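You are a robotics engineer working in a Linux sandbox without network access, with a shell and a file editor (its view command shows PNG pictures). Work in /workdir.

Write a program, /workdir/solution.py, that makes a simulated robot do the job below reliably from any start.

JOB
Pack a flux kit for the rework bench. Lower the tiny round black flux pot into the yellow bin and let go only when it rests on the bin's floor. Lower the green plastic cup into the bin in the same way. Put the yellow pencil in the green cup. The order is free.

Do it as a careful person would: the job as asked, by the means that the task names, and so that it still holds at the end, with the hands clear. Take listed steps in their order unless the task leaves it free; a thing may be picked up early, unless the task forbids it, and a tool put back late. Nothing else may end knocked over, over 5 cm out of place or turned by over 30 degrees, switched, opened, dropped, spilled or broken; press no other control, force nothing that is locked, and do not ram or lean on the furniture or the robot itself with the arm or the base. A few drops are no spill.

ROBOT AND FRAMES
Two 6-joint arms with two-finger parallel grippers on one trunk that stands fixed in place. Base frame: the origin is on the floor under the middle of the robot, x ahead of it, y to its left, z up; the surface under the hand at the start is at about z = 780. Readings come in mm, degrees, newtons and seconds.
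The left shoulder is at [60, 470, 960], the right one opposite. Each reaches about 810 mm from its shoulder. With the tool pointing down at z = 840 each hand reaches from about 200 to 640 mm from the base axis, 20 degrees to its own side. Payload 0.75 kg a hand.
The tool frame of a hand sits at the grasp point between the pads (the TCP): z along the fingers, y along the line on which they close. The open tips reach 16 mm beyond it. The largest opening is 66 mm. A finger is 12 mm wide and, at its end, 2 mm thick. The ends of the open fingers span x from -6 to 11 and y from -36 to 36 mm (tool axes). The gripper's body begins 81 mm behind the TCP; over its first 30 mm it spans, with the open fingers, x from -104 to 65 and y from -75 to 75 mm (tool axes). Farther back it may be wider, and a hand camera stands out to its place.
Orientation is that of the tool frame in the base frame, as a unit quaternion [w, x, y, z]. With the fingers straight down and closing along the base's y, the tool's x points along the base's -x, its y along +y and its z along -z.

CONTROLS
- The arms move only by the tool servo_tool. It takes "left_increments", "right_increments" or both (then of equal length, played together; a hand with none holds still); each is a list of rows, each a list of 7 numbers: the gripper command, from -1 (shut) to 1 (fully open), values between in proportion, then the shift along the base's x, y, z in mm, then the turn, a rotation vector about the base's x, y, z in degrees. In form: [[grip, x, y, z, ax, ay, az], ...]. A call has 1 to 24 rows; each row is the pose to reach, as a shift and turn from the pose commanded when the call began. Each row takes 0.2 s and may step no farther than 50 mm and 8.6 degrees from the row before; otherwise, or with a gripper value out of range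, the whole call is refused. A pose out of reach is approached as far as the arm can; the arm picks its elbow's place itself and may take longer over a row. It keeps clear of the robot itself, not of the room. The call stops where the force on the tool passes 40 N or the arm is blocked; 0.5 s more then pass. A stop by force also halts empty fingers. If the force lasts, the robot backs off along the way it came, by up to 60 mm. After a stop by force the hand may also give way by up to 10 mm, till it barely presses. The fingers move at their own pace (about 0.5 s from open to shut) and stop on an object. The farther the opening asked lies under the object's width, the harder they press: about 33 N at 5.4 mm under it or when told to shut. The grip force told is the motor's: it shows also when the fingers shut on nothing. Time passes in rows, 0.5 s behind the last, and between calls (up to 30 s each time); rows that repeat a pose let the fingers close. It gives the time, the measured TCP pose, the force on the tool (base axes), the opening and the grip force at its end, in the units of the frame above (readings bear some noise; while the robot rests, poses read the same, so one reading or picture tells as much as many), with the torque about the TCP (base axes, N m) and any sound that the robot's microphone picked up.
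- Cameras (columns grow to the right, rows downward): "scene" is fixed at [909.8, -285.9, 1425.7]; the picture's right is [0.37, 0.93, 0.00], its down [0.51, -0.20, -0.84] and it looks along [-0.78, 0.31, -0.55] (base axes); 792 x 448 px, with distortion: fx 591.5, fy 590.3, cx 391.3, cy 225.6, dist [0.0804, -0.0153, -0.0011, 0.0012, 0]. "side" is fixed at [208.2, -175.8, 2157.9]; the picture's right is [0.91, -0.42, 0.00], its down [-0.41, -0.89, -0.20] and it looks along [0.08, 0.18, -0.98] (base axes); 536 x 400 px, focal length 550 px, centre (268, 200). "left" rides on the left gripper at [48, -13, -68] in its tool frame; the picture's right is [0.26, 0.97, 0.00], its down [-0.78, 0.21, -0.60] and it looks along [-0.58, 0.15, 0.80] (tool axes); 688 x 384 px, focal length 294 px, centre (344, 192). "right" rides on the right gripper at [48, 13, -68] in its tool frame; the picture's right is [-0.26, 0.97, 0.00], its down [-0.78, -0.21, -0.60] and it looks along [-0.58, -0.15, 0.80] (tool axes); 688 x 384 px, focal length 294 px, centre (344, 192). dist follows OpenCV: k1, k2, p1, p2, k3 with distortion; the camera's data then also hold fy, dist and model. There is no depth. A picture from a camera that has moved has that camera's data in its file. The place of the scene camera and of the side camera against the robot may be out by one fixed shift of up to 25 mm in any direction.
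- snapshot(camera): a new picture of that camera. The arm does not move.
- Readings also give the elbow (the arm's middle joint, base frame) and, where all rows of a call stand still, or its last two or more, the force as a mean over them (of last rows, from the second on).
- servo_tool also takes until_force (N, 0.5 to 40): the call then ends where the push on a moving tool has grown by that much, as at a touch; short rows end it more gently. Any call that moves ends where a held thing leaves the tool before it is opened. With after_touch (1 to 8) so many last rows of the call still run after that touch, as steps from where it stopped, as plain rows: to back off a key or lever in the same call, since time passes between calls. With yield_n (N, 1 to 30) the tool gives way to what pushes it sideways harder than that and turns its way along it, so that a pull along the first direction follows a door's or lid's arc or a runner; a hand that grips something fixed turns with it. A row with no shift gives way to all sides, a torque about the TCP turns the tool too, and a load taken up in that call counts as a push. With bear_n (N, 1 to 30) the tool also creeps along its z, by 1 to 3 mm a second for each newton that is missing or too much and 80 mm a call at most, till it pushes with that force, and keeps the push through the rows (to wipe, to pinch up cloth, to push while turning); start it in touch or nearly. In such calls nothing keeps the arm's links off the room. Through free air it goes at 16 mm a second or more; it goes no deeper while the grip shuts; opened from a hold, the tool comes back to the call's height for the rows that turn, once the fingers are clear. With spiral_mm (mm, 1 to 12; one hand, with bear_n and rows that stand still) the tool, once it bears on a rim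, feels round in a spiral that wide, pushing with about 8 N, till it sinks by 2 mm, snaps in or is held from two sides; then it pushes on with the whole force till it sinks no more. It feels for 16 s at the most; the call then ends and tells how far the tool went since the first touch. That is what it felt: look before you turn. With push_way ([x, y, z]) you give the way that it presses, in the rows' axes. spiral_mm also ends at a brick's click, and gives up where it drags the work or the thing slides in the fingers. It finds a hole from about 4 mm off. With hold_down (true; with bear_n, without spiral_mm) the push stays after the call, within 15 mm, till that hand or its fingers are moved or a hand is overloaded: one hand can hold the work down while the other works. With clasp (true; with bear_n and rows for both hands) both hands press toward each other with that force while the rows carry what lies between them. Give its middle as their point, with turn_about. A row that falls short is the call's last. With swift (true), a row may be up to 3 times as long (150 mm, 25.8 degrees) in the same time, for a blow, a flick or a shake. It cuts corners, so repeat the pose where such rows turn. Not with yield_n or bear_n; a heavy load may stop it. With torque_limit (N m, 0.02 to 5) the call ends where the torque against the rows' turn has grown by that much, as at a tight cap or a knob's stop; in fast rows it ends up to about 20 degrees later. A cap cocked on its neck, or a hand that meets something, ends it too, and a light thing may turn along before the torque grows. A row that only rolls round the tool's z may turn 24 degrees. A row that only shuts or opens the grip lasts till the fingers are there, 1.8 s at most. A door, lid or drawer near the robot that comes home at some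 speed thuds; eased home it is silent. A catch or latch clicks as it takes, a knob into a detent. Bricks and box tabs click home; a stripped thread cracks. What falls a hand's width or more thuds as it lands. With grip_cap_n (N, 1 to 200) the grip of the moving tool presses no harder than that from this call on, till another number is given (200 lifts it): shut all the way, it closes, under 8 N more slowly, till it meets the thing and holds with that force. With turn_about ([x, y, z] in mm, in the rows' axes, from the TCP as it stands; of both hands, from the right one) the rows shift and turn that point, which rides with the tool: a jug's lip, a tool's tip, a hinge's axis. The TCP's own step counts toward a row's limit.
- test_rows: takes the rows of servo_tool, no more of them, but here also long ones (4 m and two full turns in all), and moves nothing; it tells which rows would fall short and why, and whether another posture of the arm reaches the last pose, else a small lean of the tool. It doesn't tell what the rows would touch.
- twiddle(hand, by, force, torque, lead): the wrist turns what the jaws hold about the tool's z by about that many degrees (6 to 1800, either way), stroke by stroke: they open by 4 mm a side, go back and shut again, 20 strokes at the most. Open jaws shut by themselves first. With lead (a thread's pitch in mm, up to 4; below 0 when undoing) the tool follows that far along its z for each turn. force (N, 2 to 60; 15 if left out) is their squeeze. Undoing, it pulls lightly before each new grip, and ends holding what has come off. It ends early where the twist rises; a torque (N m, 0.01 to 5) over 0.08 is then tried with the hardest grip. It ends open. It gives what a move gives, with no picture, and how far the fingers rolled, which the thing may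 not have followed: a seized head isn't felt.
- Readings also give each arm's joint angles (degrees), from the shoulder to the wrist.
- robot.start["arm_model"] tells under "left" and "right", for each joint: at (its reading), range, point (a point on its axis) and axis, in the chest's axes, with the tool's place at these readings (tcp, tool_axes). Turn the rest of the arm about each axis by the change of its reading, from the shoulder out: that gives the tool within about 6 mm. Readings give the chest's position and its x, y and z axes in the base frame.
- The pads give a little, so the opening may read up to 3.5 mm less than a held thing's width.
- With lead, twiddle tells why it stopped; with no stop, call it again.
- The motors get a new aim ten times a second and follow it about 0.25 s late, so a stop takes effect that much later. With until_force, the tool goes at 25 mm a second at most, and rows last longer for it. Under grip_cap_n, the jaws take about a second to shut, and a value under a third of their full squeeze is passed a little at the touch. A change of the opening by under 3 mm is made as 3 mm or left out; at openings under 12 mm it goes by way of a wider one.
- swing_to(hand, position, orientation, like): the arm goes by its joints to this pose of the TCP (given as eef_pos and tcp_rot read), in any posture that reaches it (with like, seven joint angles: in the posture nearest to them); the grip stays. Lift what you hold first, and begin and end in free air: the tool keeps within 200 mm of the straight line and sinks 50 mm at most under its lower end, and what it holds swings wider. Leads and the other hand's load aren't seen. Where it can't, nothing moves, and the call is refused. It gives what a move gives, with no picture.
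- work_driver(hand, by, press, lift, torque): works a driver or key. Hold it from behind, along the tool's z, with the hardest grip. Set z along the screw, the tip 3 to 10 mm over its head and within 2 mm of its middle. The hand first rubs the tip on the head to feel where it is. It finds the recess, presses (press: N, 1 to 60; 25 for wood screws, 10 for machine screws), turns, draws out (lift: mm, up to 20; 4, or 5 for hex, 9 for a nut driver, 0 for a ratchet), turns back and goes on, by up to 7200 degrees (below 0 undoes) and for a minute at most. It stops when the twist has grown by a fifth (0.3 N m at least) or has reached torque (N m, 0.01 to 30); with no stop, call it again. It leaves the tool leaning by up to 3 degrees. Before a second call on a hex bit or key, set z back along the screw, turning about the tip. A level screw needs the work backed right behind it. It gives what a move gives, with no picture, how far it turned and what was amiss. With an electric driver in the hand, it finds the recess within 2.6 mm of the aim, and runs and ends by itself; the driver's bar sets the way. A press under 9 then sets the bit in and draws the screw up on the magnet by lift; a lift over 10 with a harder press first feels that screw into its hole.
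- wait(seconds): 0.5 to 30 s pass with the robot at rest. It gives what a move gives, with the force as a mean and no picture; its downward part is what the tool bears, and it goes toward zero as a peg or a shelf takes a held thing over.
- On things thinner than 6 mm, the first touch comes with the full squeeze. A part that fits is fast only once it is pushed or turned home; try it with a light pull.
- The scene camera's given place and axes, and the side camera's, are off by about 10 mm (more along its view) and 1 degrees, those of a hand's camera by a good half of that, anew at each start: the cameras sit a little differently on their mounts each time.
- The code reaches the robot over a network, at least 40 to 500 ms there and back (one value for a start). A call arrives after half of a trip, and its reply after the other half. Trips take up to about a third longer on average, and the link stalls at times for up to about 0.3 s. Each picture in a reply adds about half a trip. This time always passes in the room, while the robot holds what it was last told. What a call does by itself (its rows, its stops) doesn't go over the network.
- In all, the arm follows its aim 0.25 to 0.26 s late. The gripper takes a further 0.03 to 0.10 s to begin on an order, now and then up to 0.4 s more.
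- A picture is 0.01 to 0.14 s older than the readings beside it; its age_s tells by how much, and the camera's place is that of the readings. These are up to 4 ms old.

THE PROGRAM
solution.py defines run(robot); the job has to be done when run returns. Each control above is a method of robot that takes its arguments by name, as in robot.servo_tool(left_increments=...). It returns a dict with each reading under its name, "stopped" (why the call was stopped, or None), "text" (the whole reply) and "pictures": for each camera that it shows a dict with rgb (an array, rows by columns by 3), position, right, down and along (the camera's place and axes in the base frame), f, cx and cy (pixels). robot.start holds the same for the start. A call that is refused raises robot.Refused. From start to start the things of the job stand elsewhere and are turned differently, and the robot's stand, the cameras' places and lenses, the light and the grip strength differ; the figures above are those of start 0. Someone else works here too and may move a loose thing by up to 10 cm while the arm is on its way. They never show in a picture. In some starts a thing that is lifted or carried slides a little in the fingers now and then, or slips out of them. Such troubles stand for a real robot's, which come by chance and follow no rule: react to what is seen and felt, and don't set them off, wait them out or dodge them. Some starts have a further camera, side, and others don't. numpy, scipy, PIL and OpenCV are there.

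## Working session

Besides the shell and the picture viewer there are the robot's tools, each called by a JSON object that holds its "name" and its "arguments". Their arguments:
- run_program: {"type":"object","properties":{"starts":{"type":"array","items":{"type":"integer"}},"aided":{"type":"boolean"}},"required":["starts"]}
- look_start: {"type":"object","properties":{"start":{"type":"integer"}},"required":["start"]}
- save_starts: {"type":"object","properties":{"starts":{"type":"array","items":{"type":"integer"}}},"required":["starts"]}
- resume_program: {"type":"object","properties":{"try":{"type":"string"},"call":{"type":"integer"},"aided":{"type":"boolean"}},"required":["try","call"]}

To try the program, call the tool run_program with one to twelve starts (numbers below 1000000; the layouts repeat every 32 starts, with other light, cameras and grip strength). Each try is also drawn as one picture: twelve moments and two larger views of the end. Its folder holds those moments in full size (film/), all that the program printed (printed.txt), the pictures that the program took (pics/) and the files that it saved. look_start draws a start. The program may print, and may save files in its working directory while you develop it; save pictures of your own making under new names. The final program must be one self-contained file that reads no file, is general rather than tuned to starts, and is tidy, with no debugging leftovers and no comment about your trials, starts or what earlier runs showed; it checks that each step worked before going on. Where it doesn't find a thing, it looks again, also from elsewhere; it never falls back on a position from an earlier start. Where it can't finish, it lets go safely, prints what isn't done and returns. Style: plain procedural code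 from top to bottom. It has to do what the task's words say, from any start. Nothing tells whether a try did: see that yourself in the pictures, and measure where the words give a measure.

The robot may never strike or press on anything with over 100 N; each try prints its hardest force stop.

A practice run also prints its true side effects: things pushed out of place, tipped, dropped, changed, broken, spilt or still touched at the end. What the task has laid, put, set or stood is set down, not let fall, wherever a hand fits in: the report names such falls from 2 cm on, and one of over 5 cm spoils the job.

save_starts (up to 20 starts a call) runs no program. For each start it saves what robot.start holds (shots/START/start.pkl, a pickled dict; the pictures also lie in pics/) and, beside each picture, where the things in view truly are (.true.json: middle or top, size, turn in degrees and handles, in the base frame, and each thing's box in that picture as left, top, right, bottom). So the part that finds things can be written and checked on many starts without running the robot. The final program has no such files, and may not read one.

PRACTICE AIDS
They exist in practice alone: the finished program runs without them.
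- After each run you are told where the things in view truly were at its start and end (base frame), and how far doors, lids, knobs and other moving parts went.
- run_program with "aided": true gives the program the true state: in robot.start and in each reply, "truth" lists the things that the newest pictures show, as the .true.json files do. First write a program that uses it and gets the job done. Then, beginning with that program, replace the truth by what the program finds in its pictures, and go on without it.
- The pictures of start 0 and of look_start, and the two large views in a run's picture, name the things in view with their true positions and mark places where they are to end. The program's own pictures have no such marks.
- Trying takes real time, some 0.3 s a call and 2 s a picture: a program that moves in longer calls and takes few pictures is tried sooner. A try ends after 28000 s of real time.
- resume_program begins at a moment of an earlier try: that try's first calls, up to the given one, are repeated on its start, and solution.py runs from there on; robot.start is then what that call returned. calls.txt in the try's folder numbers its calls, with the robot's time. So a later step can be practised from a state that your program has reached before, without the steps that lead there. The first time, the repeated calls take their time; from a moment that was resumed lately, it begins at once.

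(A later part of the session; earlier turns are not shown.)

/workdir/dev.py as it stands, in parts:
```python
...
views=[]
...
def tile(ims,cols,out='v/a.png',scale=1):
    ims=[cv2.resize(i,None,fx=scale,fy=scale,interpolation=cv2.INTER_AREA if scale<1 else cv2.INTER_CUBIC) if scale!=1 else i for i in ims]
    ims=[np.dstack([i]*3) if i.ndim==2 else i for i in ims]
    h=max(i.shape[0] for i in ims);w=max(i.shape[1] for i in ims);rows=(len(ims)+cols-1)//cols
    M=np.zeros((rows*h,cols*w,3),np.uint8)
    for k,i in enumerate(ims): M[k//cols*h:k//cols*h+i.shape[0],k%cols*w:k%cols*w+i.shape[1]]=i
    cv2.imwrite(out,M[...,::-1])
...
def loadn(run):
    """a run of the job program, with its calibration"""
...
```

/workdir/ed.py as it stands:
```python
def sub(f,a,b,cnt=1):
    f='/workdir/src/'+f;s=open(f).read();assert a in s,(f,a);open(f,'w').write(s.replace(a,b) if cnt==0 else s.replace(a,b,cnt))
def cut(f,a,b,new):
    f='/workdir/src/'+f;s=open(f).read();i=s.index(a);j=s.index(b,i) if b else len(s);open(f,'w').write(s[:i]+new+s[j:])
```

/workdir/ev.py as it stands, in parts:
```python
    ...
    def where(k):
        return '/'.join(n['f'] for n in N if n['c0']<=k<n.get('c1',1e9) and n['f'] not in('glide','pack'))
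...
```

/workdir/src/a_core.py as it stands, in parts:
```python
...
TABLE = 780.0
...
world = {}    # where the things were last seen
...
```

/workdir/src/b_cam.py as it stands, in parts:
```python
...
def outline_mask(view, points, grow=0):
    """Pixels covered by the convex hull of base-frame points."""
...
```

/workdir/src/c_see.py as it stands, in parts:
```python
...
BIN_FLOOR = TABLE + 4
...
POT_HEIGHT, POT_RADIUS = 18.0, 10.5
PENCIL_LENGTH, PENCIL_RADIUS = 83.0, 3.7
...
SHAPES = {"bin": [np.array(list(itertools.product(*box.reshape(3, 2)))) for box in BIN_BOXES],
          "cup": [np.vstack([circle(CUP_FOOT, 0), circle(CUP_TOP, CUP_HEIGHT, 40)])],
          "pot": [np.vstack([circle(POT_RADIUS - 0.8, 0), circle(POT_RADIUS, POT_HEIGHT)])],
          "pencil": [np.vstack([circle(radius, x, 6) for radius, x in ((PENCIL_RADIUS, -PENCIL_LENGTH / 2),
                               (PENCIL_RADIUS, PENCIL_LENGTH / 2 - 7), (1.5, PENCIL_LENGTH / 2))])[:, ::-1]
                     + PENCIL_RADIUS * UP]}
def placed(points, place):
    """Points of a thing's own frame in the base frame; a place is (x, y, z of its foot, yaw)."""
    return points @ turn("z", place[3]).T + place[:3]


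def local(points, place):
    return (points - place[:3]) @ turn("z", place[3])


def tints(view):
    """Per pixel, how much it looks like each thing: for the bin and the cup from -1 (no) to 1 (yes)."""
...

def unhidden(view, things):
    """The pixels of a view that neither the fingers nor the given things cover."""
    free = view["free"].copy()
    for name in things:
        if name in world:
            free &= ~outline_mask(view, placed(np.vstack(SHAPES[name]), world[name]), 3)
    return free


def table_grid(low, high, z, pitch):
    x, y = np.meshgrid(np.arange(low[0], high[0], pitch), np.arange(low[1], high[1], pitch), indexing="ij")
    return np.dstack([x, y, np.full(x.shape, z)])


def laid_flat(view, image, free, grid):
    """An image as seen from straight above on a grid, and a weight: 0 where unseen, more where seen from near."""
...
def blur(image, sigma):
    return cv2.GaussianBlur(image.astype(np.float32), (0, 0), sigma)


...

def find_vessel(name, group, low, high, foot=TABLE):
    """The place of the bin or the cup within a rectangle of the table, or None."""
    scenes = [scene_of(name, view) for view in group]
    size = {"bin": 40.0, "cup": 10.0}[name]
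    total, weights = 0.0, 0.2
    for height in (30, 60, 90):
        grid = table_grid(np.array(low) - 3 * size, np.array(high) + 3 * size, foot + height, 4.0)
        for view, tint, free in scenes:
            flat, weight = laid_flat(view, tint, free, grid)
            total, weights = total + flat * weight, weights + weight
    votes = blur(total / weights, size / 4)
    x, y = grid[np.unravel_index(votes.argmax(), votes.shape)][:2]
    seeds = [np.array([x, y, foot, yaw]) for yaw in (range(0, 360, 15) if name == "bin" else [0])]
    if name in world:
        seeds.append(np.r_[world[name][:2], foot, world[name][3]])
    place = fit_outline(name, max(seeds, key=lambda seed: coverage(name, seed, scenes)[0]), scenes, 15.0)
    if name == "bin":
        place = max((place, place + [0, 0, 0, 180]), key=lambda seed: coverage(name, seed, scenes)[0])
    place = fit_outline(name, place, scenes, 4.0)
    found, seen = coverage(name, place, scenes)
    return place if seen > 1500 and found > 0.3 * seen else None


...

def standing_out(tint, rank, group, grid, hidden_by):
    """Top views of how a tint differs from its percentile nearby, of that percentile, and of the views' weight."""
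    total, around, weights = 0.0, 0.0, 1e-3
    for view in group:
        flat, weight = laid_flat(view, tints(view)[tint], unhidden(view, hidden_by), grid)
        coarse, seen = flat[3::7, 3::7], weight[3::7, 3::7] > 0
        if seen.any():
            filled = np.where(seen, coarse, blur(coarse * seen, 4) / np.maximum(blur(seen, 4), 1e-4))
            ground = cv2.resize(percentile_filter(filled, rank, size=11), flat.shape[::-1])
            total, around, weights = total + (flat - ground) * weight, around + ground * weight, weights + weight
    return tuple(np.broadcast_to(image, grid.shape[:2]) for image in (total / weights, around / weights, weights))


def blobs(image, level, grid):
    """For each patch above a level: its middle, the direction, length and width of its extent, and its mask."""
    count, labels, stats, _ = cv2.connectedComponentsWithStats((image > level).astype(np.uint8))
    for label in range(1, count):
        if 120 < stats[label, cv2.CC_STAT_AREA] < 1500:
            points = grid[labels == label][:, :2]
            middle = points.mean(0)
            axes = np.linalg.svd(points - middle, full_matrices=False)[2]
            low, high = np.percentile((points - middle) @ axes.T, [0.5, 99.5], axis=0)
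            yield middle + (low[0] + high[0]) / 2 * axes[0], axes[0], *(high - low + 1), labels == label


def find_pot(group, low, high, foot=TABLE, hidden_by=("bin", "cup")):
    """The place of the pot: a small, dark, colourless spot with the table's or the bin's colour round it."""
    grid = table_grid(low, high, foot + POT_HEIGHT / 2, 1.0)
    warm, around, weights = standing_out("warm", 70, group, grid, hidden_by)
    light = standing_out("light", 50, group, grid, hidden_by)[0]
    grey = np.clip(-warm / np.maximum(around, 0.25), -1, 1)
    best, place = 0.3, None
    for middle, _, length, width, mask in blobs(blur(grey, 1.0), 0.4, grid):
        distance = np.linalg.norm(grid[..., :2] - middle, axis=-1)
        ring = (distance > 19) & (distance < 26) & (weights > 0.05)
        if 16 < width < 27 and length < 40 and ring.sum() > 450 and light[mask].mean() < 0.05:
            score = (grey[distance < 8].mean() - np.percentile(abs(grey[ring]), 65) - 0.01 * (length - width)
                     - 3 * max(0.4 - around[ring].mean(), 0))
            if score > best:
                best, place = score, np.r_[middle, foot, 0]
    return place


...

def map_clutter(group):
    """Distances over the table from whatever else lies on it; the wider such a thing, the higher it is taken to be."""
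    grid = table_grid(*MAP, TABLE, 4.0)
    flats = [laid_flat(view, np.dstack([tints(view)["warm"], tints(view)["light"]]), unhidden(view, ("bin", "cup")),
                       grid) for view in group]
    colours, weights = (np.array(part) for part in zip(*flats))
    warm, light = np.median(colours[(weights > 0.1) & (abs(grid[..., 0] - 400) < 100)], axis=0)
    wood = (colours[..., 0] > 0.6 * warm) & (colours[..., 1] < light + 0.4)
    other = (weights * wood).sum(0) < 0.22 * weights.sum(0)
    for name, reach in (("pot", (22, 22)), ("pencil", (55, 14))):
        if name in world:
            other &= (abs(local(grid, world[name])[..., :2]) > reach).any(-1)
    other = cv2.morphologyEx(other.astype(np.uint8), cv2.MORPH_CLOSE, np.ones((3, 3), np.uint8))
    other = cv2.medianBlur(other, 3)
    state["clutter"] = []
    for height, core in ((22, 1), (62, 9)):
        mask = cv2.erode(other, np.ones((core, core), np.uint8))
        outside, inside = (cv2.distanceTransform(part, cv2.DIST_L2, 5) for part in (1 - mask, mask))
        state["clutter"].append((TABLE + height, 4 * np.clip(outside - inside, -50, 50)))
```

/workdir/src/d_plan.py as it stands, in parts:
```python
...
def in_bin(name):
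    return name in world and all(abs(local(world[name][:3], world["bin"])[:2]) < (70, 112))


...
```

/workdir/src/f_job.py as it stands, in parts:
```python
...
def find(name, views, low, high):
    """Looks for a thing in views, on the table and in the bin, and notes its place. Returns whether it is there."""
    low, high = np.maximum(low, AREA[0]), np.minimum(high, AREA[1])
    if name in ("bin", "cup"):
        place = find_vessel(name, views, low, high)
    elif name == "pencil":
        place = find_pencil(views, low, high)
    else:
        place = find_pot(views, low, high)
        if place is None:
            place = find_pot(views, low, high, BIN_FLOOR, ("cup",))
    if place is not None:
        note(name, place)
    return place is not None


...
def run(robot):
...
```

```bash
cd /workdir && python - <<'EOF'
from ed import *
f='c_see.py'
cut(f,'def unhidden(','def table_grid','''def over_bin(points):
    return (abs(local(points, world["bin"])[..., :2]) < (70, 112)).all(-1)


def unhidden(view, level):
    """The pixels of a view in which neither the fingers nor the bin or the cup cover what lies at a level."""
    free = view["free"].copy()
    for name in {"bin", "cup"} & set(world):
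        for part in SHAPES[name]:
            if TABLE + part[:, 2].max() > level:
                free &= ~outline_mask(view, placed(part, world[name]), 3)
    return free


''')
sub(f,'def find_vessel(name, group, low, high, foot=TABLE):','def find_vessel(name, group, low, high):')
sub(f,'np.array(high) + 3 * size, foot + height, 4.0)','np.array(high) + 3 * size, TABLE + height, 4.0)')
sub(f,'np.array([x, y, foot, yaw])','np.array([x, y, TABLE, yaw])')
sub(f,'np.r_[world[name][:2], foot, world[name][3]]','np.r_[world[name][:2], TABLE, world[name][3]]')
cut(f,'def standing_out(','def blobs(','''def standing_out(tint, rank, group, grid, level):
    """Top views of how a tint differs from its percentile nearby, of that percentile, and of the views' weight."""
    total, around, weights = 0.0, 0.0, 1e-3
    for view in group:
        flat, weight = laid_flat(view, tints(view)[tint], unhidden(view, level), grid)
        weight *= (level == TABLE) | over_bin(grid)
        coarse, seen = flat[3::7, 3::7], weight[3::7, 3::7] > 0
        if seen.any():
            filled = np.where(seen, coarse, blur(coarse * seen, 4) / np.maximum(blur(seen, 4), 1e-4))
            ground = cv2.resize(percentile_filter(filled, rank, size=11), flat.shape[::-1])
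            total, around, weights = total + (flat - ground) * weight, around + ground * weight, weights + weight
    return tuple(np.broadcast_to(image, grid.shape[:2]) for image in (total / weights, around / weights, weights))


''')
cut(f,'def find_pot(','def map_clutter(','''def find_pot(group, low, high, level):
    """The place of the pot: a small round spot that is colourless against the table or dark against the bin's floor."""
    grid = table_grid(low, high, level + POT_HEIGHT / 2, 1.0)
    warm, around, weights = standing_out("warm", 70, group, grid, level)
    light = standing_out("light", 50, group, grid, level)[0]
    spot = np.clip(-warm / np.maximum(around, 0.25) if level == TABLE else -light, -1, 1)
    best, place = 0.3, None
    for middle, _, length, width, mask in blobs(blur(spot, 1.0), 0.4, grid):
        distance = np.linalg.norm(grid[..., :2] - middle, axis=-1)
        ring = (distance > 19) & (distance < 26) & (weights > 0.05)
        if 16 < width < 27 and length < 40 and ring.sum() > 450 and light[mask].mean() < 0.05:
            score = (spot[distance < 8].mean() - np.percentile(abs(spot[ring]), 65) - 0.01 * (length - width)
                     - 3 * max(0.4 - around[ring].mean(), 0) * (level == TABLE))
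            if score > best:
                best, place = score, np.r_[middle, level, 0]
    return place


def find_pencil(group, low, high, level):
    """The place of the pencil, a light yellow stripe of its size; the yaw leads from its blunt end to its point."""
    grid = table_grid(low, high, level + PENCIL_RADIUS, 1.0)
    yellow = standing_out("yellow", 50, group, grid, level)[0]
    light = standing_out("light", 50, group, grid, level)[0]
    best, place = 0.3, None
    for middle, way, length, width, mask in blobs(blur(yellow, 0.8), 0.33, grid):
        ring = (cv2.dilate(mask.astype(np.uint8), np.ones((21, 21), np.uint8)) > 0) & (blur(mask, 2) < 0.02)
        if abs(length - PENCIL_LENGTH) < 12 and 4 < width < 13 and light[mask].mean() > 0.15:
            score = yellow[mask].mean() - abs(yellow[ring]).mean()
            along = (grid[mask][:, :2] - middle) @ way
            ends = [yellow[mask][sign * along > length / 2 - 8].sum() for sign in (1, -1)]
            way = way if ends[0] < ends[1] else -way
            if score > best:
                best, place = score, np.r_[middle, level, np.degrees(np.arctan2(way[1], way[0]))]
    return place


''')
sub(f,'''    flats = [laid_flat(view, np.dstack([tints(view)["warm"], tints(view)["light"]]), unhidden(view, ("bin", "cup")),
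                       grid) for view in group]''','''    flats = [laid_flat(view, np.dstack([tints(view)["warm"], tints(view)["light"]]), unhidden(view, TABLE), grid)
             for view in group]''')
sub('d_plan.py','return name in world and all(abs(local(world[name][:3], world["bin"])[:2]) < (70, 112))','return name in world and over_bin(world[name][:3])')
f='f_job.py'
cut(f,'''    elif name == "pencil":
        place = find_pencil''','''    if place is not None:
        note''','''    else:
        finder = find_pot if name == "pot" else find_pencil
        place = finder(views, low, high, BIN_FLOOR)
        if place is None:
            place = finder(views, low, high, TABLE)
''')
EOF
cat > t33.py <<'EOF'
# replays the find() calls for a thing with the current detectors
from dev import *
name=sys.argv[2];full={'pot':'flux pot','pencil':'pencil','cup':'plastic cup','bin':'parts bin'}[name]
from multiprocessing import Pool
def job(run):
    L,E=loadn(run);out=[];N=E['notes']
    # views in the order of their numbers
    for i,n in enumerate(N):
        if n['f']!='find' or n['a'][0]!=name: continue
        nums=[int(a[4:]) for a in n['a'][1]]
        vs=[views[k] for k in nums]
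        world.clear();world.update({k:v.copy() for k,v in n['world'].items()})
        if len(vs)>=18 and n['c0']<60: world.pop(name,None)
        t=time.process_time();ok=find(name,vs,*n['a'][2:4]);t=time.process_time()-t
        T=[v['truth'][full] for v in vs if full in v['truth']]
        e=np.linalg.norm(world[name][:2]-n['world'][name][:2]) if ok and name in n['world'] else -1
        out.append(f"{n['c0']}:{len(vs)}v {'T' if n['r'] else 'F'}>{'T' if ok else 'F'}"+(f" d{e:.0f}" if e>2 else '')+(f' cpu{t:.0f}' if t>8 else '')+('' if T else '(unseen)'))
    return run.split('/')[-1]+' '+' | '.join(out)
with Pool(8) as p:
    for s in p.imap(job,sorted(glob.glob('/workdir/runs/'+sys.argv[1]))): print(s)
EOF
nproc; python t33.py '01[012]_*' pot
```

```text
2
010_start0 57:18v T>T cpu11 | 62:1v T>T | 121:1v T>T
010_start10 57:18v T>T cpu12 | 62:1v T>T | 123:1v T>T
010_start12 57:18v T>T cpu11 | 62:1v T>T | 123:1v T>T
010_start5 57:18v T>T cpu12 | 62:1v T>T | 116:1v T>T
011_start1 57:18v T>T cpu11 | 62:1v T>T | 121:1v T>T
011_start11 57:18v T>T cpu12 | 61:1v T>T | 123:1v T>T
011_start13 57:18v T>T cpu12 | 62:1v T>T | 120:1v T>T
011_start14 57:18v T>T cpu11 | 62:1v T>T | 125:1v T>T
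011_start15 57:18v T>T | 62:1v T>T | 123:1v T>T
011_start2 57:18v T>T | 62:1v T>T | 123:1v T>T
011_start3 57:18v T>T cpu8 | 62:1v T>T | 121:1v T>T
011_start4 57:18v T>T | 62:1v T>T | 121:1v T>T
011_start6 57:18v T>T d6 | 62:1v T>T | 121:1v T>T d4
011_start7 57:18v T>T | 62:1v T>T | 124:1v T>T
011_start8 57:18v T>T | 62:1v T>T | 124:1v T>T d2
011_start9 57:18v T>T cpu8 | 62:1v T>T | 120:1v T>T
012_start16 57:18v T>T | 62:1v T>T | 81:1v T>T | 137:1v F>T d6 | 141:2v F>T d5 | 145:3v F>T d4 | 150:1v F>T d6 | 154:2v F>T d5 | 158:3v F>T d5 | 214:18v F>T d5 | 341:1v T>T
012_start17 57:18v T>T cpu9 | 62:1v T>T | 114:1v T>T | 274:1v T>T
012_start18 57:18v T>T cpu9 | 62:1v T>T | 121:1v T>T d6 | 315:1v T>F
012_start19 57:18v T>T cpu9 | 62:1v T>T | 78:1v T>T | 131:1v T>T | 258:1v T>T
012_start32 57:18v T>T cpu8 | 62:1v T>T | 114:1v T>T | 302:1v T>T
012_start33 57:18v T>T cpu9 | 62:1v T>T | 112:1v T>T | 237:1v T>T d2
012_start34 57:18v T>T cpu9 | 62:1v T>T | 85:1v T>T | 139:1v T>T | 265:1v T>T
012_start35 57:18v T>T cpu9 | 62:1v T>T | 115:1v T>T | 338:1v T>T
012_start36 57:18v T>T cpu11 | 62:1v T>T | 113:1v T>T | 237:1v T>T
012_start37 57:18v T>T cpu11 | 62:1v T>T | 114:1v T>T | 235:1v F>F | 240:2v T>T
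012_start38 57:18v T>T d4 cpu11 | 62:1v T>T | 115:1v T>T d4 | 333:1v T>T d3
012_start39 57:18v T>T cpu11 | 62:1v T>T | 117:1v T>T | 243:1v T>T
```

```bash
cd /workdir && sed -i 's/Pool(8)/Pool(2)/' t33.py && cat > t34.py <<'EOF'
from dev import *
ims=[]
for run,c in [a.split(':') for a in sys.argv[1:]]:
    L,E=loadn(run);n=[n for n in E['notes'] if n['f']=='find' and n['a'][0]=='pot' and n['c0']==int(c)][0]
    vs=[views[int(a[4:])] for a in n['a'][1]]
    world.clear();world.update({k:v.copy() for k,v in n['world'].items()})
    old=world['pot'].copy();level=old[2]
    grid=table_grid(old[:2]-70,old[:2]+70,level+9,1.0)
    warm, around, weights = standing_out("warm", 70, vs, grid, level)
    light = standing_out("light", 50, vs, grid, level)[0]
    spot = np.clip(-warm / np.maximum(around, 0.25) if level == TABLE else -light, -1, 1)
    rgb=sum(laid_flat(v,v['rgb'].astype(np.float32),unhidden(v,level),grid)[0]*laid_flat(v,v['rgb'],unhidden(v,level),grid)[1][...,None] for v in vs)/(sum(laid_flat(v,v['rgb'],unhidden(v,level),grid)[1] for v in vs)[...,None]+1e-3)
    ims+= [rgb.astype(np.uint8),(spot*127+128).astype(np.uint8)]
    print(run,old,find_pot(vs,old[:2]-70,old[:2]+70,level),[(m.round(),l.round(),w.round()) for m,_,l,w,_ in blobs(blur(spot,1),0.4,grid)],[v['truth']['flux pot']['centre'] for v in vs if 'flux pot' in v['truth']][:1])
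tile(ims,4,scale=2.4)
EOF
python t34.py 011_start6:57 012_start38:57 012_start18:315 012_start18:121 012_start37:235 012_start16:137
```

```text
011_start6 [ 314.22 -248.57  780.      0.  ] [ 314.45 -254.93  780.      0.  ] [(array([ 314., -255.]), np.float64(23.0), np.float64(19.0))] [[313.0, -256.0, 789.0]]
012_start38 [ 315.1  -249.52  780.      0.  ] [ 315.41 -254.38  780.      0.  ] [(array([ 315., -254.]), np.float64(25.0), np.float64(20.0))] [[313.0, -256.0, 789.0]]
012_start18 [484.18 -78.58 784.     0.  ] None [(array([498., -96.]), np.float64(65.0), np.float64(28.0))] [[485.0, -79.0, 793.0]]
012_start18 [483.68 -78.53 784.     0.  ] [489.89 -79.38 784.     0.  ] [(array([ 417., -127.]), np.float64(39.0), np.float64(9.0)), (array([416., -48.]), np.float64(45.0), np.float64(7.0)), (array([490., -79.]), np.float64(34.0), np.float64(21.0))] [[485.0, -79.0, 793.0]]
012_start37 [ 383.76 -137.36  784.      0.  ] None [(array([ 384., -133.]), np.float64(19.0), np.float64(13.0))] [[390.0, -132.0, 793.0]]
012_start16 [449.55  -7.56 784.     0.  ] [443.51  -8.69 784.     0.  ] [(array([444.,  -9.]), np.float64(22.0), np.float64(21.0))] [[441.0, -13.0, 793.0]]
```

View /workdir/v/a.png

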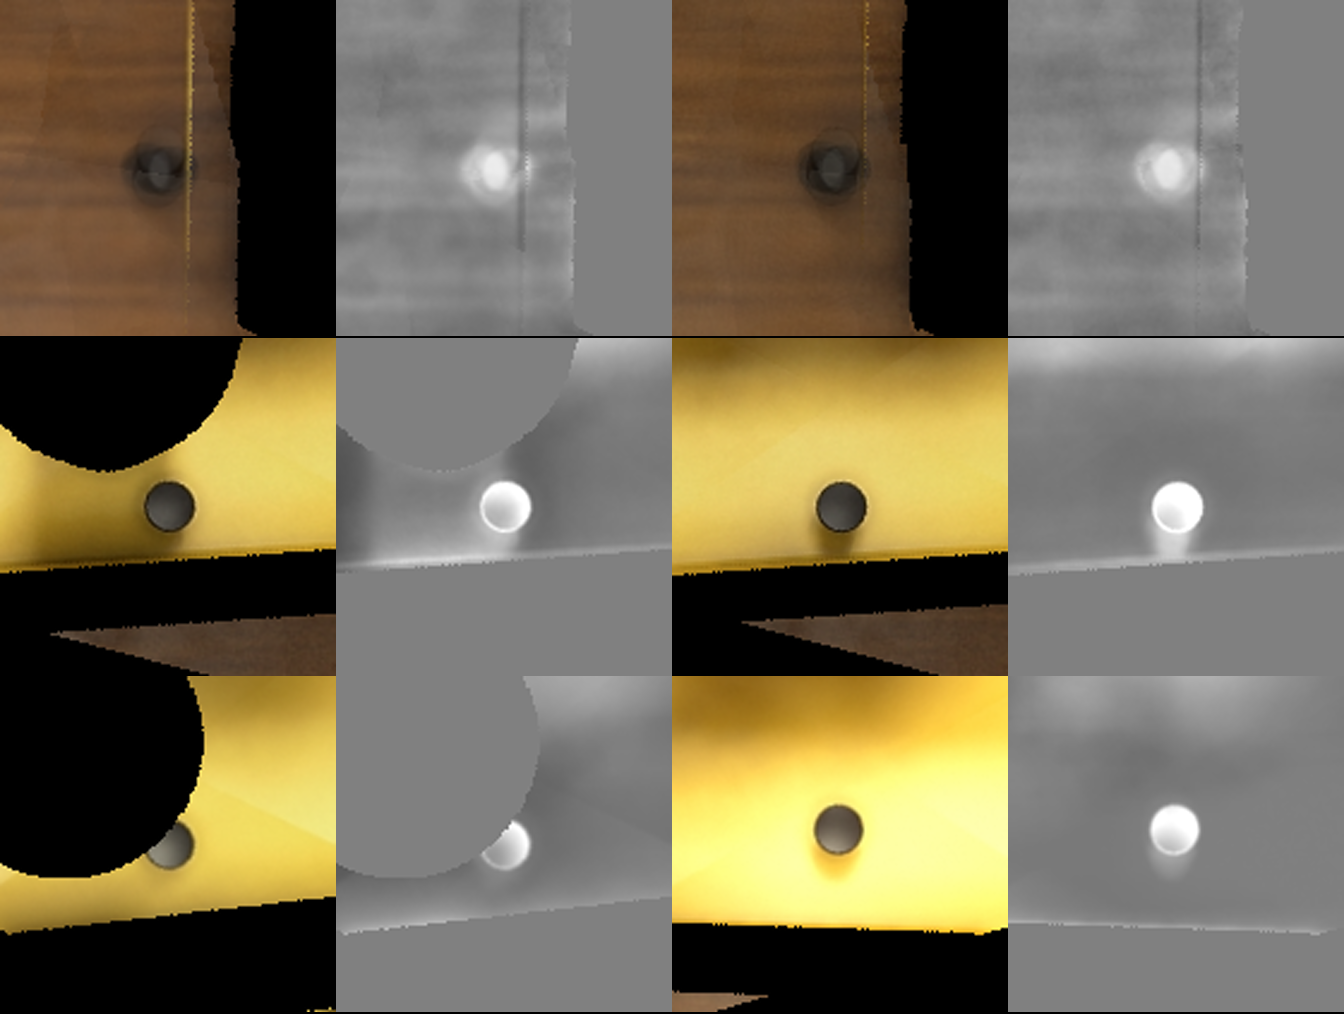

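```bash
cd /workdir && python - <<'EOF'
from ed import *
f='c_see.py'
sub(f,'''    spot = np.clip(-warm / np.maximum(around, 0.25) if level == TABLE else -light, -1, 1)
''','''    if level == TABLE:
        spot = np.clip(-warm / np.maximum(around, 0.25), -1, 1)
    else:
        spot = np.clip(2 * np.minimum(-light, 0.9 - warm - around), 0, 1)
''')
sub(f,"a small round spot that is colourless against the table or dark against the bin's floor.","a small, dark, colourless spot with the table's wood or the bin's floor round it.")
EOF
cat > t35.py <<'EOF'
from dev import *
ims=[]
for run in sorted(glob.glob('/workdir/runs/01[012]_*')):
    L,E=loadn(run);out=[]
    for n in E['notes']:
        if n['f']=='find' and n['a'][0]=='pot' and n['world']['pot'][2]>782 and len(n['a'][1])<4:
            vs=[views[int(a[4:])] for a in n['a'][1]]
            world.clear();world.update({k:v.copy() for k,v in n['world'].items()})
            old=world['pot'].copy();level=old[2]
            grid=table_grid(old[:2]-35,old[:2]+35,level+9,1.0)
            warm, around, weights = standing_out("warm", 70, vs, grid, level)
            light = standing_out("light", 50, vs, grid, level)[0]
            spot = np.clip(2 * np.minimum(-light, 0.9 - warm - around), 0, 1)
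            p=find_pot(vs,old[:2]-140,old[:2]+140,level)
            c=(slice(31,40),)*2
            out.append(f"{'ok' if p is not None else 'MISS'} w{(warm+around)[c].mean():.2f} l{light[c].mean():.2f}")
            ims.append((spot[:70,:70]*255).astype(np.uint8))
    print(run[-11:],*out)
tile(ims,12,scale=1.5)
EOF
python t35.py
```

```text
/010_start0 ok w0.21 l-0.74
010_start10 ok w0.04 l-0.77
010_start12 ok w0.22 l-0.75
/010_start5 ok w0.20 l-0.65
/011_start1 ok w0.13 l-0.88
011_start11 ok w0.15 l-0.82
011_start13 ok w0.17 l-0.79
011_start14 ok w0.06 l-1.03
011_start15 ok w0.24 l-0.60
/011_start2 ok w0.07 l-0.74
/011_start3 ok w0.13 l-0.65
/011_start4 ok w0.18 l-0.90
/011_start6 ok w0.12 l-1.05
/011_start7 ok w0.15 l-0.81
/011_start8 ok w0.24 l-0.48
/011_start9 ok w0.02 l-0.75
012_start16 ok w0.36 l-0.66 ok w0.37 l-0.88 ok w0.40 l-0.93 ok w0.36 l-0.67 ok w0.37 l-0.91 ok w0.41 l-0.94 ok w0.21 l-0.81
012_start17 ok w0.20 l-1.01 ok w0.19 l-0.84
012_start18 ok w0.11 l-0.99 ok w0.10 l-0.60
012_start19 ok w0.10 l-0.86 ok w0.10 l-0.65
012_start32 ok w0.16 l-0.79 ok w0.16 l-0.60
012_start33 ok w0.15 l-0.73 ok w0.15 l-0.53
012_start34 ok w0.21 l-0.88 ok w0.21 l-0.77
012_start35 ok w0.14 l-0.87 ok w0.13 l-0.73
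012_start36 ok w0.13 l-0.72 ok w0.11 l-0.59
012_start37 ok w0.14 l-0.64 MISS w0.12 l-0.45 ok w0.13 l-0.70
012_start38 ok w0.14 l-1.05 ok w0.14 l-0.92
012_start39 ok w0.09 l-0.82 ok w0.09 l-0.70
```

View /workdir/v/a.png

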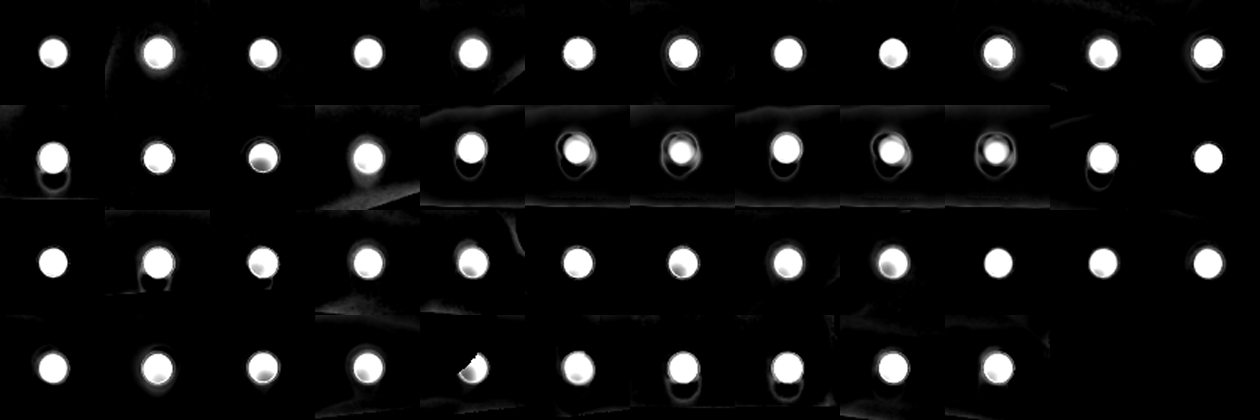

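```bash
cd /workdir && wc -l src/*.py && cat src/f_job.py
```

```text
  117 src/a_core.py
  163 src/b_cam.py
  309 src/c_see.py
  266 src/d_plan.py
  167 src/e_move.py
  292 src/f_job.py
 1314 total


# ---------------------------------------------------------------- keeping track of the things

AREA = np.array([[210.0, -540.0], [640.0, 540.0]])


def note(name, place):
    world[name] = np.array(place, float)
    world[name][2] = BIN_FLOOR if name in ("pot", "cup") and in_bin(name) else TABLE


def find(name, views, low, high):
    """Looks for a thing in views, on the table and in the bin, and notes its place. Returns whether it is there."""
    low, high = np.maximum(low, AREA[0]), np.minimum(high, AREA[1])
    if name in ("bin", "cup"):
        place = find_vessel(name, views, low, high)
    else:
        finder = find_pot if name == "pot" else find_pencil
        place = finder(views, low, high, BIN_FLOOR)
        if place is None:
            place = finder(views, low, high, TABLE)
    if place is not None:
        note(name, place)
    return place is not None


def get_bearings():
    """Surveys the table, calibrates the arms on these views and finds the things. Returns whether the bin is there."""
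    views = []
    for _ in range(2):
        views += survey()
        if calibrate(views) > 150 and find("bin", views, *AREA):
            for name in ("cup", "pot", "pencil"):
                find(name, views, *AREA)
            map_clutter(views)
            return True
    return False


def look_for(name, views, hands=HANDS):
    """Adds a view of a thing's last place, by the hand that gets the best one. Returns whether the views show it."""
    target = np.r_[np.clip(world[name][:2], *AREA), TABLE]
    plans = {hand: plan_look(hand, target, views) for hand in hands}
    hand = max(hands, key=lambda hand: plans[hand][0])
    park(other_hand(hand))
    if np.isfinite(plans[hand][0]):
        travel(hand, *plans[hand][1:])
    views.append(look(hand))
    return (name != "bin" or len(views) > 2) and find(name, views, target[:2] - 140, target[:2] + 140)


def locate(name, hands=HANDS):
    """Finds a thing anew near its last place, from up to three sides. Returns whether it is there."""
    views = []
    return name in world and any(look_for(name, views, hands) for _ in range(3))


def search(name):
    """Finds a thing near its last place, or else anywhere on the table. Returns whether it was found."""
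    if locate(name):
        return True
    views = survey()
    for other in ("bin", "cup"):
        find(other, views, *AREA)
    return find(name, views, *AREA) and locate(name)


def check_bin(hand):
    """The idle hand looks from its rest whether the bin has been moved, and if so finds it and what is in it anew.
    Returns whether it stands where it stood."""
    idle = other_hand(hand)
    park(idle)
    if not bin_has_moved(look(idle)):
        return True
    hands = (idle,) if arms[hand]["holds"] else HANDS
    inside = {name: local(world[name][:3], world["bin"]) for name in ("pot", "cup")
              if in_bin(name) and name != arms[hand]["holds"]}
    locate("bin", hands)
    for name, spot in inside.items():
        world[name][:3] = placed(spot, world["bin"])
        locate(name, hands)
    park(idle)
    return False


def has_shifted(hand):
    """Looks how a held cup hangs in the fingers now. Returns whether that has changed by much."""
    if arms[hand]["holds"] != "cup":
        return False
    before, arms[hand]["load"] = arms[hand]["load"], fit_held_cup(look(hand), arms[hand]["load"])
    return np.linalg.norm(arms[hand]["load"] - before, axis=1).max() > 14


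# ---------------------------------------------------------------- taking and setting down

def approach(hand, name, plan, heights):
    """Goes down towards a thing and looks at it from two heights. Returns the planned pose, corrected by what
    was seen, or None where the thing isn't there any more or the way is blocked."""
    score, rotation, position = plan
    if np.isinf(score) or not travel(hand, rotation, position):
        return None
    for height, most in zip(heights, (12, 5)):
        place = fit_edges(name, world[name], look(hand)) if lower(hand, rotation, position, height) else None
        if place is None:
            return None
        shift = place[:3] - world[name][:3]
        if name == "pencil":
            shift -= heading(place[3]) * (shift @ heading(place[3]))
        if np.linalg.norm(shift) > most:
            return None
        world[name][:3] += shift
        position = position + shift
    return rotation, position


def take(hand, name, plan):
    """Grips a thing and lifts it. Returns whether the hand holds it."""
    if np.isinf(plan[0]) or not check_bin(hand):
        return False
    set_gap(hand, OPEN[name])
    pose = approach(hand, name, plan, (50, 28))
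    if pose is None or not lower(hand, *pose, 6 if name == "pencil" else 0):
        return False
    set_gap(hand, HELD[name][1] + 4)
    if name == "pencil" and not touch_down(hand, 12, ease=4):
        return False
    set_gap(hand, 0)
    state["put"].discard(name)
    if not HELD[name][0] < finger_gap(hand) < HELD[name][1]:
        set_gap(hand, OPEN[name])
        return False
    rotation, position = tool_pose(hand)
    arms[hand].update(holds=name, load=(placed(SHAPES[name][0], world[name]) - position) @ rotation)
    rise(hand)
    has_shifted(hand)
    return not has_lost(hand)


def load_points(hand):
    rotation, position = tool_pose(hand)
    return position + arms[hand]["load"] @ rotation.T


def let_go(hand):
    """Opens the fingers, notes where that leaves the thing, and draws the hand up and clear."""
    name = arms[hand]["holds"]
    if name:
        note(name, np.r_[load_points(hand).mean(0), world[name][3]])
        set_gap(hand, LOOSE[name])
    arms[hand].update(holds=None, load=NOTHING)
    rise(hand)
    set_gap(hand, MAX_GAP)


def set_down(hand, planner):
    """Carries what the hand holds to where the planner wants it as things stand, and lowers it.
    Lets go only once it is felt to rest there, as low as it should. Returns whether it did."""
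    margin = 18 if arms[hand]["holds"] == "cup" else 9
    for _ in range(5):
        score, *pose = planner()
        if np.isinf(score) or not travel(hand, *pose):
            break
        if not check_bin(hand) or has_shifted(hand) or not lower(hand, *pose, margin) or has_shifted(hand):
            continue
        if touch_down(hand, margin + 12) and load_points(hand)[:, 2].min() < BIN_FLOOR + 11:
            let_go(hand)
            return True
        state["blocked"].append((hand, *pose))
    return False


def give_up(hand, planner):
    """Frees the hand after a failed step. What it still holds goes back to the table, or else straight down."""
    if arms[hand]["holds"] and not has_lost(hand) and not set_down(hand, planner):
        touch_down(hand, tool_pose(hand)[1][2] - TABLE)
    let_go(hand)


# ---------------------------------------------------------------- the steps of the job

def best_grip(grips, plan_pick, plan_set):
    """Of grips (hand, lean, how the thing is held), the one that best suits both taking and setting down."""
    scores = []
    for hand, pitch, hold in grips:
        score = plan_pick(hand, hold)[0]
        scores.append(min(score, plan_set(hand, hold)[0]) + 0.1 * pitch if np.isfinite(score) else score)
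    return max(scores), *grips[np.argmax(scores)][::2]


def pack_pot():
    grips = [(hand, pitch, pitch) for hand in HANDS for pitch in (-15, -22, -30)]
    score, hand, pitch = best_grip(grips, plan_pot_pick, plan_pot_set)
    if np.isinf(score):
        return
    pick = plan_pot_pick(hand, pitch)
    if take(hand, "pot", pick) and set_down(hand, lambda: plan_pot_set(hand, pitch)):
        state["put"].add("pot")
    else:
        give_up(hand, lambda: pick)


def move_pencil():
    """Lays the pencil where there is room for the leaning grip."""
    plans = {hand: plan_pencil_move(hand) for hand in HANDS}
    hand = max(HANDS, key=lambda hand: plans[hand][0])
    score, pick, lay = plans[hand]
    if np.isfinite(score) and not (take(hand, "pencil", pick) and set_down(hand, lambda: lay)):
        give_up(hand, lambda: pick)


def put_in_cup(hand):
    """Stands the held pencil in the cup and lets go. Returns whether it got there."""
    ends = np.array([arms[hand]["load"][:6].mean(0), arms[hand]["load"][-6:].mean(0)]) * [1, 0, 1]
    ends = ends[np.argsort(np.linalg.norm(ends, axis=1))]
    for _ in range(4):
        pose = approach(hand, "cup", plan_pencil_set(hand, ends), (108, 45))
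        if pose is not None and lower(hand, *pose, 0):
            let_go(hand)
            return True
        if has_lost(hand) or not locate("cup", (hand,)):
            break
    return False


def pack_pencil():
    plans = {hand: plan_pencil_pick(hand) for hand in HANDS}
    hand = max(HANDS, key=lambda hand: plans[hand][0] + min(plan_look(hand, world["cup"][:3], [])[0] - 22, 0))
    if plans[hand][0] < 18:
        move_pencil()
    elif take(hand, "pencil", plans[hand]) and put_in_cup(hand):
        state["put"].add("pencil")
    else:
        give_up(hand, lambda: plans[hand])


def pack_cup():
    """Sets the cup into the bin, or first nearer to the other hand where no hand reaches both."""
    grips = [(hand, pitch, rim_pinch(pitch, side)) for hand in HANDS for pitch in (0, -15, -30, -40) for side in (1, -1)]
    for plan_set in (plan_cup_set, plan_cup_move):
        score, hand, load = best_grip(grips, plan_cup_pick, plan_set)
        if score > 10:
            break
    if np.isinf(score):
        return
    if not (take(hand, "cup", plan_cup_pick(hand, load)) and set_down(hand, lambda: plan_set(hand, arms[hand]["load"]))):
        give_up(hand, lambda: plan_cup_move(hand, arms[hand]["load"]))
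    elif plan_set is plan_cup_set:
        state["put"].add("cup")


def is_packed(name):
    """Whether a thing was put in its place and is seen to be there; the cup has to stand upright."""
    views = []
    while name in state["put"] and len(views) < 3:
        if name == "pencil":
            if look_for("cup", views) and pencil_in_cup(views[-1]):
                return True
        elif look_for(name, views):
            if not in_bin(name):
                break
            if name == "pot" or fit_edges(name, world[name], views[-1]) is not None:
                return True
    return False


def pack(name, step):
    """Tries a step of the job, each time after finding its things anew, till it is seen to be done."""
    for _ in range(7):
        if is_packed(name):
            return True
        if not all(search(thing) for thing in (("cup", "pencil") if name == "pencil" else (name,))):
            return False
        if name in state["put"] and in_bin(name):
            return name == "pot"
        step()
    return is_packed(name)


def run(robot):
    state.update(robot=robot, reply=robot.start, surveys=0, blocked=[], put=set())
    arms.update({hand: read_arm(robot.start, hand) for hand in HANDS})
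    steps = {"pot": pack_pot, "pencil": pack_pencil, "cup": pack_cup}
    undone = list(steps)
    if get_bearings():
        for _ in range(2):      # the second round checks the first and makes up for what has come undone since
            undone = [name for name, step in steps.items() if not pack(name, step)]
    for hand in HANDS:
        park(hand)
    words = {"pot": "the flux pot is not seen lowered into the bin", "pencil": "the pencil is not seen in the cup",
             "cup": "the cup is not seen lowered into the bin"}
    print("Not done: " + "; ".join(words[name] for name in undone) if undone else "The flux kit is packed.")
```

```bash
cd /workdir && cat src/e_move.py && cat build.sh && cat devtail.py
```

```text
# ---------------------------------------------------------------- moving

HELD = {"pot": (14.0, 24.0), "pencil": (3.0, 9.5), "cup": (0.7, 12.0)}      # finger gaps that each thing leaves


def play(hand, steps):
    """One call with rows of shifts and turns. Returns whether it ran to its end."""
    rows = np.c_[np.full(len(steps), arms[hand]["grip"]), steps]
    try:
        state["reply"] = state["robot"].servo_tool(**{hand + "_increments": np.round(rows, 3).tolist()})
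    except state["robot"].Refused:
        return False
    return not state["reply"]["stopped"]


def servo(hand, rotations, positions):
    """Leads the tool through true poses. The rows count from where it is read to be, which makes up for its sag."""
    rotation, position = forward(hand, inverse(hand, rotations, positions)[0] - arms[hand]["offsets"])
    now_rotation, now_position = read_pose(hand)
    turns = Rotation.from_matrix(rotation @ now_rotation.T).as_rotvec(degrees=True)
    return play(hand, np.c_[position - now_position, turns])


def set_gap(hand, *gaps):
    """Moves the fingers to each of the gaps in turn."""
    for gap in gaps:
        arms[hand]["grip"] = 2 * gap / MAX_GAP - 1
        play(hand, np.zeros((2, 6)))


def has_lost(hand):
    """Whether the fingers are no longer held apart by the thing that the hand should hold."""
    name = arms[hand]["holds"]
    return name is not None and finger_gap(hand) < HELD[name][0]


def overhead(hand, rotations, positions):
    """Poses lifted so that the hand and its load pass over the things on the table."""
    points = np.vstack([*hand_points(hand, MAX_GAP), arms[hand]["load"]])
    return within_reach(hand, rotations, raised(rotations, positions, points))


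def path(hand, start, goal, pace, high):
    """Row poses on the line between two poses. The tool turns the way its joints allow, about the upright if it can."""
    share = np.linspace(0, 1, 161)[:, None]
    first, last = inverse(hand, *start)[0], inverse(hand, *goal)[0]
    by_joints = forward(hand, first + share * (last - first))[0]
    swing = np.degrees(np.unwrap(np.arctan2(by_joints[:, 1, 1], by_joints[:, 0, 1])))
    rest = Rotation.from_matrix(start[0].T @ turn("z", swing[0] - swing[-1]) @ goal[0]).as_rotvec()
    upright = turn("z", share[:, 0] * (swing[-1] - swing[0])) @ start[0] @ Rotation.from_rotvec(share * rest).as_matrix()
    for rotations in (upright, by_joints):
        positions = (overhead if high else within_reach)(hand, rotations, start[1] + share * (goal[1] - start[1]))
        positions += np.maximum(1 - 10 * share, 0) * (start[1] - positions[0])
        room = inverse(hand, rotations, positions)[1]
        if room.min() > min(room[0], room[-1], 4) - 2:
            break
    turned = Rotation.from_matrix(rotations[1:] @ np.swapaxes(rotations[:-1], 1, 2)).magnitude()
    shifted = np.linalg.norm(np.diff(positions, axis=0), axis=1)
    rows = np.r_[0, np.cumsum(np.maximum(shifted / pace, np.degrees(turned) / (pace / 5.5)) + 1e-6)]
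    picks = np.searchsorted(rows, np.linspace(0, rows[-1], int(np.ceil(rows[-1])) + 1)[1:] - 1e-9)
    return rotations[picks], positions[picks]


def glide(hand, rotation, position, pace=30.0, high=False):
    """Moves to a pose by pace mm a row. Returns whether nothing stopped it."""
    for _ in range(8):
        rotations, positions = path(hand, tool_pose(hand), (rotation, position), pace, high)
        if len(positions) <= 24:
            return servo(hand, rotations, positions)
        if not servo(hand, rotations[:20], positions[:20]):
            break
    return False


def rise(hand):
    """Goes straight up till the hand and its load are clear of all things."""
    rotation, position = tool_pose(hand)
    above = overhead(hand, rotation, position)
    for _ in range(3):
        if tool_pose(hand)[1][2] < above[2] - 8:
            glide(hand, rotation, above + 12 * UP, 20.0)


def travel(hand, rotation, position):
    """Goes up, and then over to above a pose. Returns False where it is stopped twice or loses its load."""
    for pace in (25.0 if arms[hand]["holds"] else 30.0, 15.0):
        rise(hand)
        if has_lost(hand):
            break
        if glide(hand, rotation, overhead(hand, rotation, position), pace, True):
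            return not has_lost(hand)
    return False


def upward_force(hand):
    return state["reply"][hand + "_contact_force"][2]


def lower(hand, rotation, position, height):
    """Goes down to a height over a pose in ever shorter stages, each of which corrects the one before.
    Returns False where something is in the way."""
    for stage in [h for h in (150, 125, 100, 80, 60, 45, 30, 18, 10, 4) if h > height + 2] + [height] * 3:
        goal = position + stage * UP
        if tool_pose(hand)[1][2] - goal[2] > (1.5 if stage < 15 else 5):
            free = glide(hand, rotation, goal, float(np.clip(stage / 4, 5, 15)))
            if has_lost(hand):
                return False
            if not free or (tool_pose(hand)[1][2] - goal[2] > 3 and upward_force(hand) > 15):
                state["blocked"].append((hand, rotation, position))
                return False
    return True


def touch_down(hand, depth, ease=0.0):
    """Sinks in small steps till something bears the hand: it then stays behind and feels a push beyond the joints'
    friction. Takes back the steps that it stayed behind, and by ease more. Returns whether it came to rest so."""
    heights = [tool_pose(hand)[1][2]]
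    while heights[0] - heights[-1] < depth and len(heights) < depth + 8:
        if not play(hand, [[0, 0, -1.5, 0, 0, 0]]) or has_lost(hand):
            break
        heights.append(tool_pose(hand)[1][2])
        sunk = heights[-4:][0] - heights[-1]
        if len(heights) > 3 and upward_force(hand) - 1.5 * sunk > 8.7:
            play(hand, [[0, 0, 4.5 - sunk + ease, 0, 0, 0]])
            return True
    return False


def look(hand):
    """Takes a picture with a hand's camera once the arm has come to rest."""
    state["reply"] = state["robot"].wait(seconds=0.5)
    return make_view(hand, state["robot"].snapshot(camera=hand)["pictures"][hand])


def mirrored(hand, x, y, z, yaw, pitch, roll):
    """A pose given for the right hand, or its mirror image for the left."""
    side = 1 if hand == "right" else -1
    return facing(side * yaw, pitch, side * roll), np.array([x, side * y, z], float)


PARK = (280, -470, 1120, 80, -35, 0)      # out of the other arm's way, with the bin in sight
SURVEY = [(250, -380, 1050, 0, 22, 0), (420, -380, 1060, 25, 18, -15), (330, -330, 1000, 80, -8, 0),
          (470, -230, 1040, 115, 5, 10), (330, -60, 1030, 40, -18, 0), (280, -130, 1080, 0, 10, 0),
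          (400, -130, 1030, -35, 12, 12), (300, -250, 1000, -55, -15, -5), (270, -270, 1010, 10, -22, 10)]


def park(hand):
    rotation, position = mirrored(hand, *PARK)
    if arms[hand]["holds"]:
        rotations = turn("z", np.arange(0, 360, 30)) @ tool_pose(hand)[0]
        rotation = rotations[inverse(hand, rotations, position)[1].argmax()]
    if np.linalg.norm(tool_pose(hand)[1] - position) > 40:
        travel(hand, rotation, position)


def survey():
    """Each hand in turn pictures its half of the table from many sides, a little differently each time."""
    views, change = [], np.array([20, 0, 0, 15, 0, 0]) * (0, 1, -1)[state["surveys"] % 3]
    state["surveys"] += 1
    for hand in HANDS:
        park(other_hand(hand))
        for pose in SURVEY:
            travel(hand, *mirrored(hand, *(pose + change)))
            views.append(look(hand))
    return views
#!/bin/sh
cd /workdir; cat src/*.py > solution.py; [ "$1" = final ] || cat devtail.py >> solution.py; python -c "import solution"


# ---- development logging
import pickle as _pickle, time as _time, copy as _copy
_notes=[];_seen=[]
class _Spy:
    def __init__(s, robot):
        s.r=robot; s.start=robot.start; s.Refused=robot.Refused; s.log=[('start',{},robot.start)]
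    def __getattr__(s,name):
        def call(**kw):
            try: out=getattr(s.r,name)(**kw)
            except s.r.Refused as e:
                s.log.append((name,kw,'REFUSED '+str(e))); raise
            s.log.append((name,kw,out)); return out
        return call
def _small(x):
    if isinstance(x,dict) and 'rgb' in x: return 'view%d'%x.setdefault('n',len(_seen)-1) if 'n' in x or not _seen.append(0) else ''
    if isinstance(x,(list,tuple)): return [_small(y) for y in x]
    if callable(x): return 'fn'
    return _copy.deepcopy(x)
_depth=[0]
def _wrap(name):
    f=globals()[name]
    def g(*a,**k):
        n={'f':name,'a':_small(a),'k':_small(list(k.items())),'c0':len(state['spy'].log),'d':_depth[0]};_notes.append(n);t=_time.process_time()
        _depth[0]+=1
        try: r=f(*a,**k)
        finally: _depth[0]-=1
        n.update(r=_small(r),c1=len(state['spy'].log),cpu=_time.process_time()-t,world=_copy.deepcopy(world),debug=state.pop('debug',None))
        if a and isinstance(a[0],str) and a[0] in HANDS and not name.startswith('plan_'):
            n.update(pose=tool_pose(a[0]),gap=finger_gap(a[0]),force=state['reply'][a[0]+'_contact_force'],load=arms[a[0]]['load'],stopped=state['reply'].get('stopped'))
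        return r
    globals()[name]=g
import inspect as _inspect
_names=list(globals())
for _n in ['calibrate','glide','rise','travel','lower','touch_down','set_gap','look','survey','fit_edges','fit_held_cup','bin_has_moved','pencil_in_cup']+[n for n in _names if n.startswith('plan_') and n!='plan_look']+[n for n in _names[_names.index('survey')+1:] if not n.startswith('_') and n not in('run','note','load_points','best_grip') and _inspect.isfunction(globals()[n])]: _wrap(_n)
_run=run
def run(robot):
    spy=_Spy(robot); state['spy']=spy
    try: _run(spy)
    finally:
        _pickle.dump(spy.log,open('log.pkl','wb'))
        _pickle.dump({'arms':arms,'world':world,'notes':_notes,'clutter':state.get('clutter')},open('end.pkl','wb'))
```

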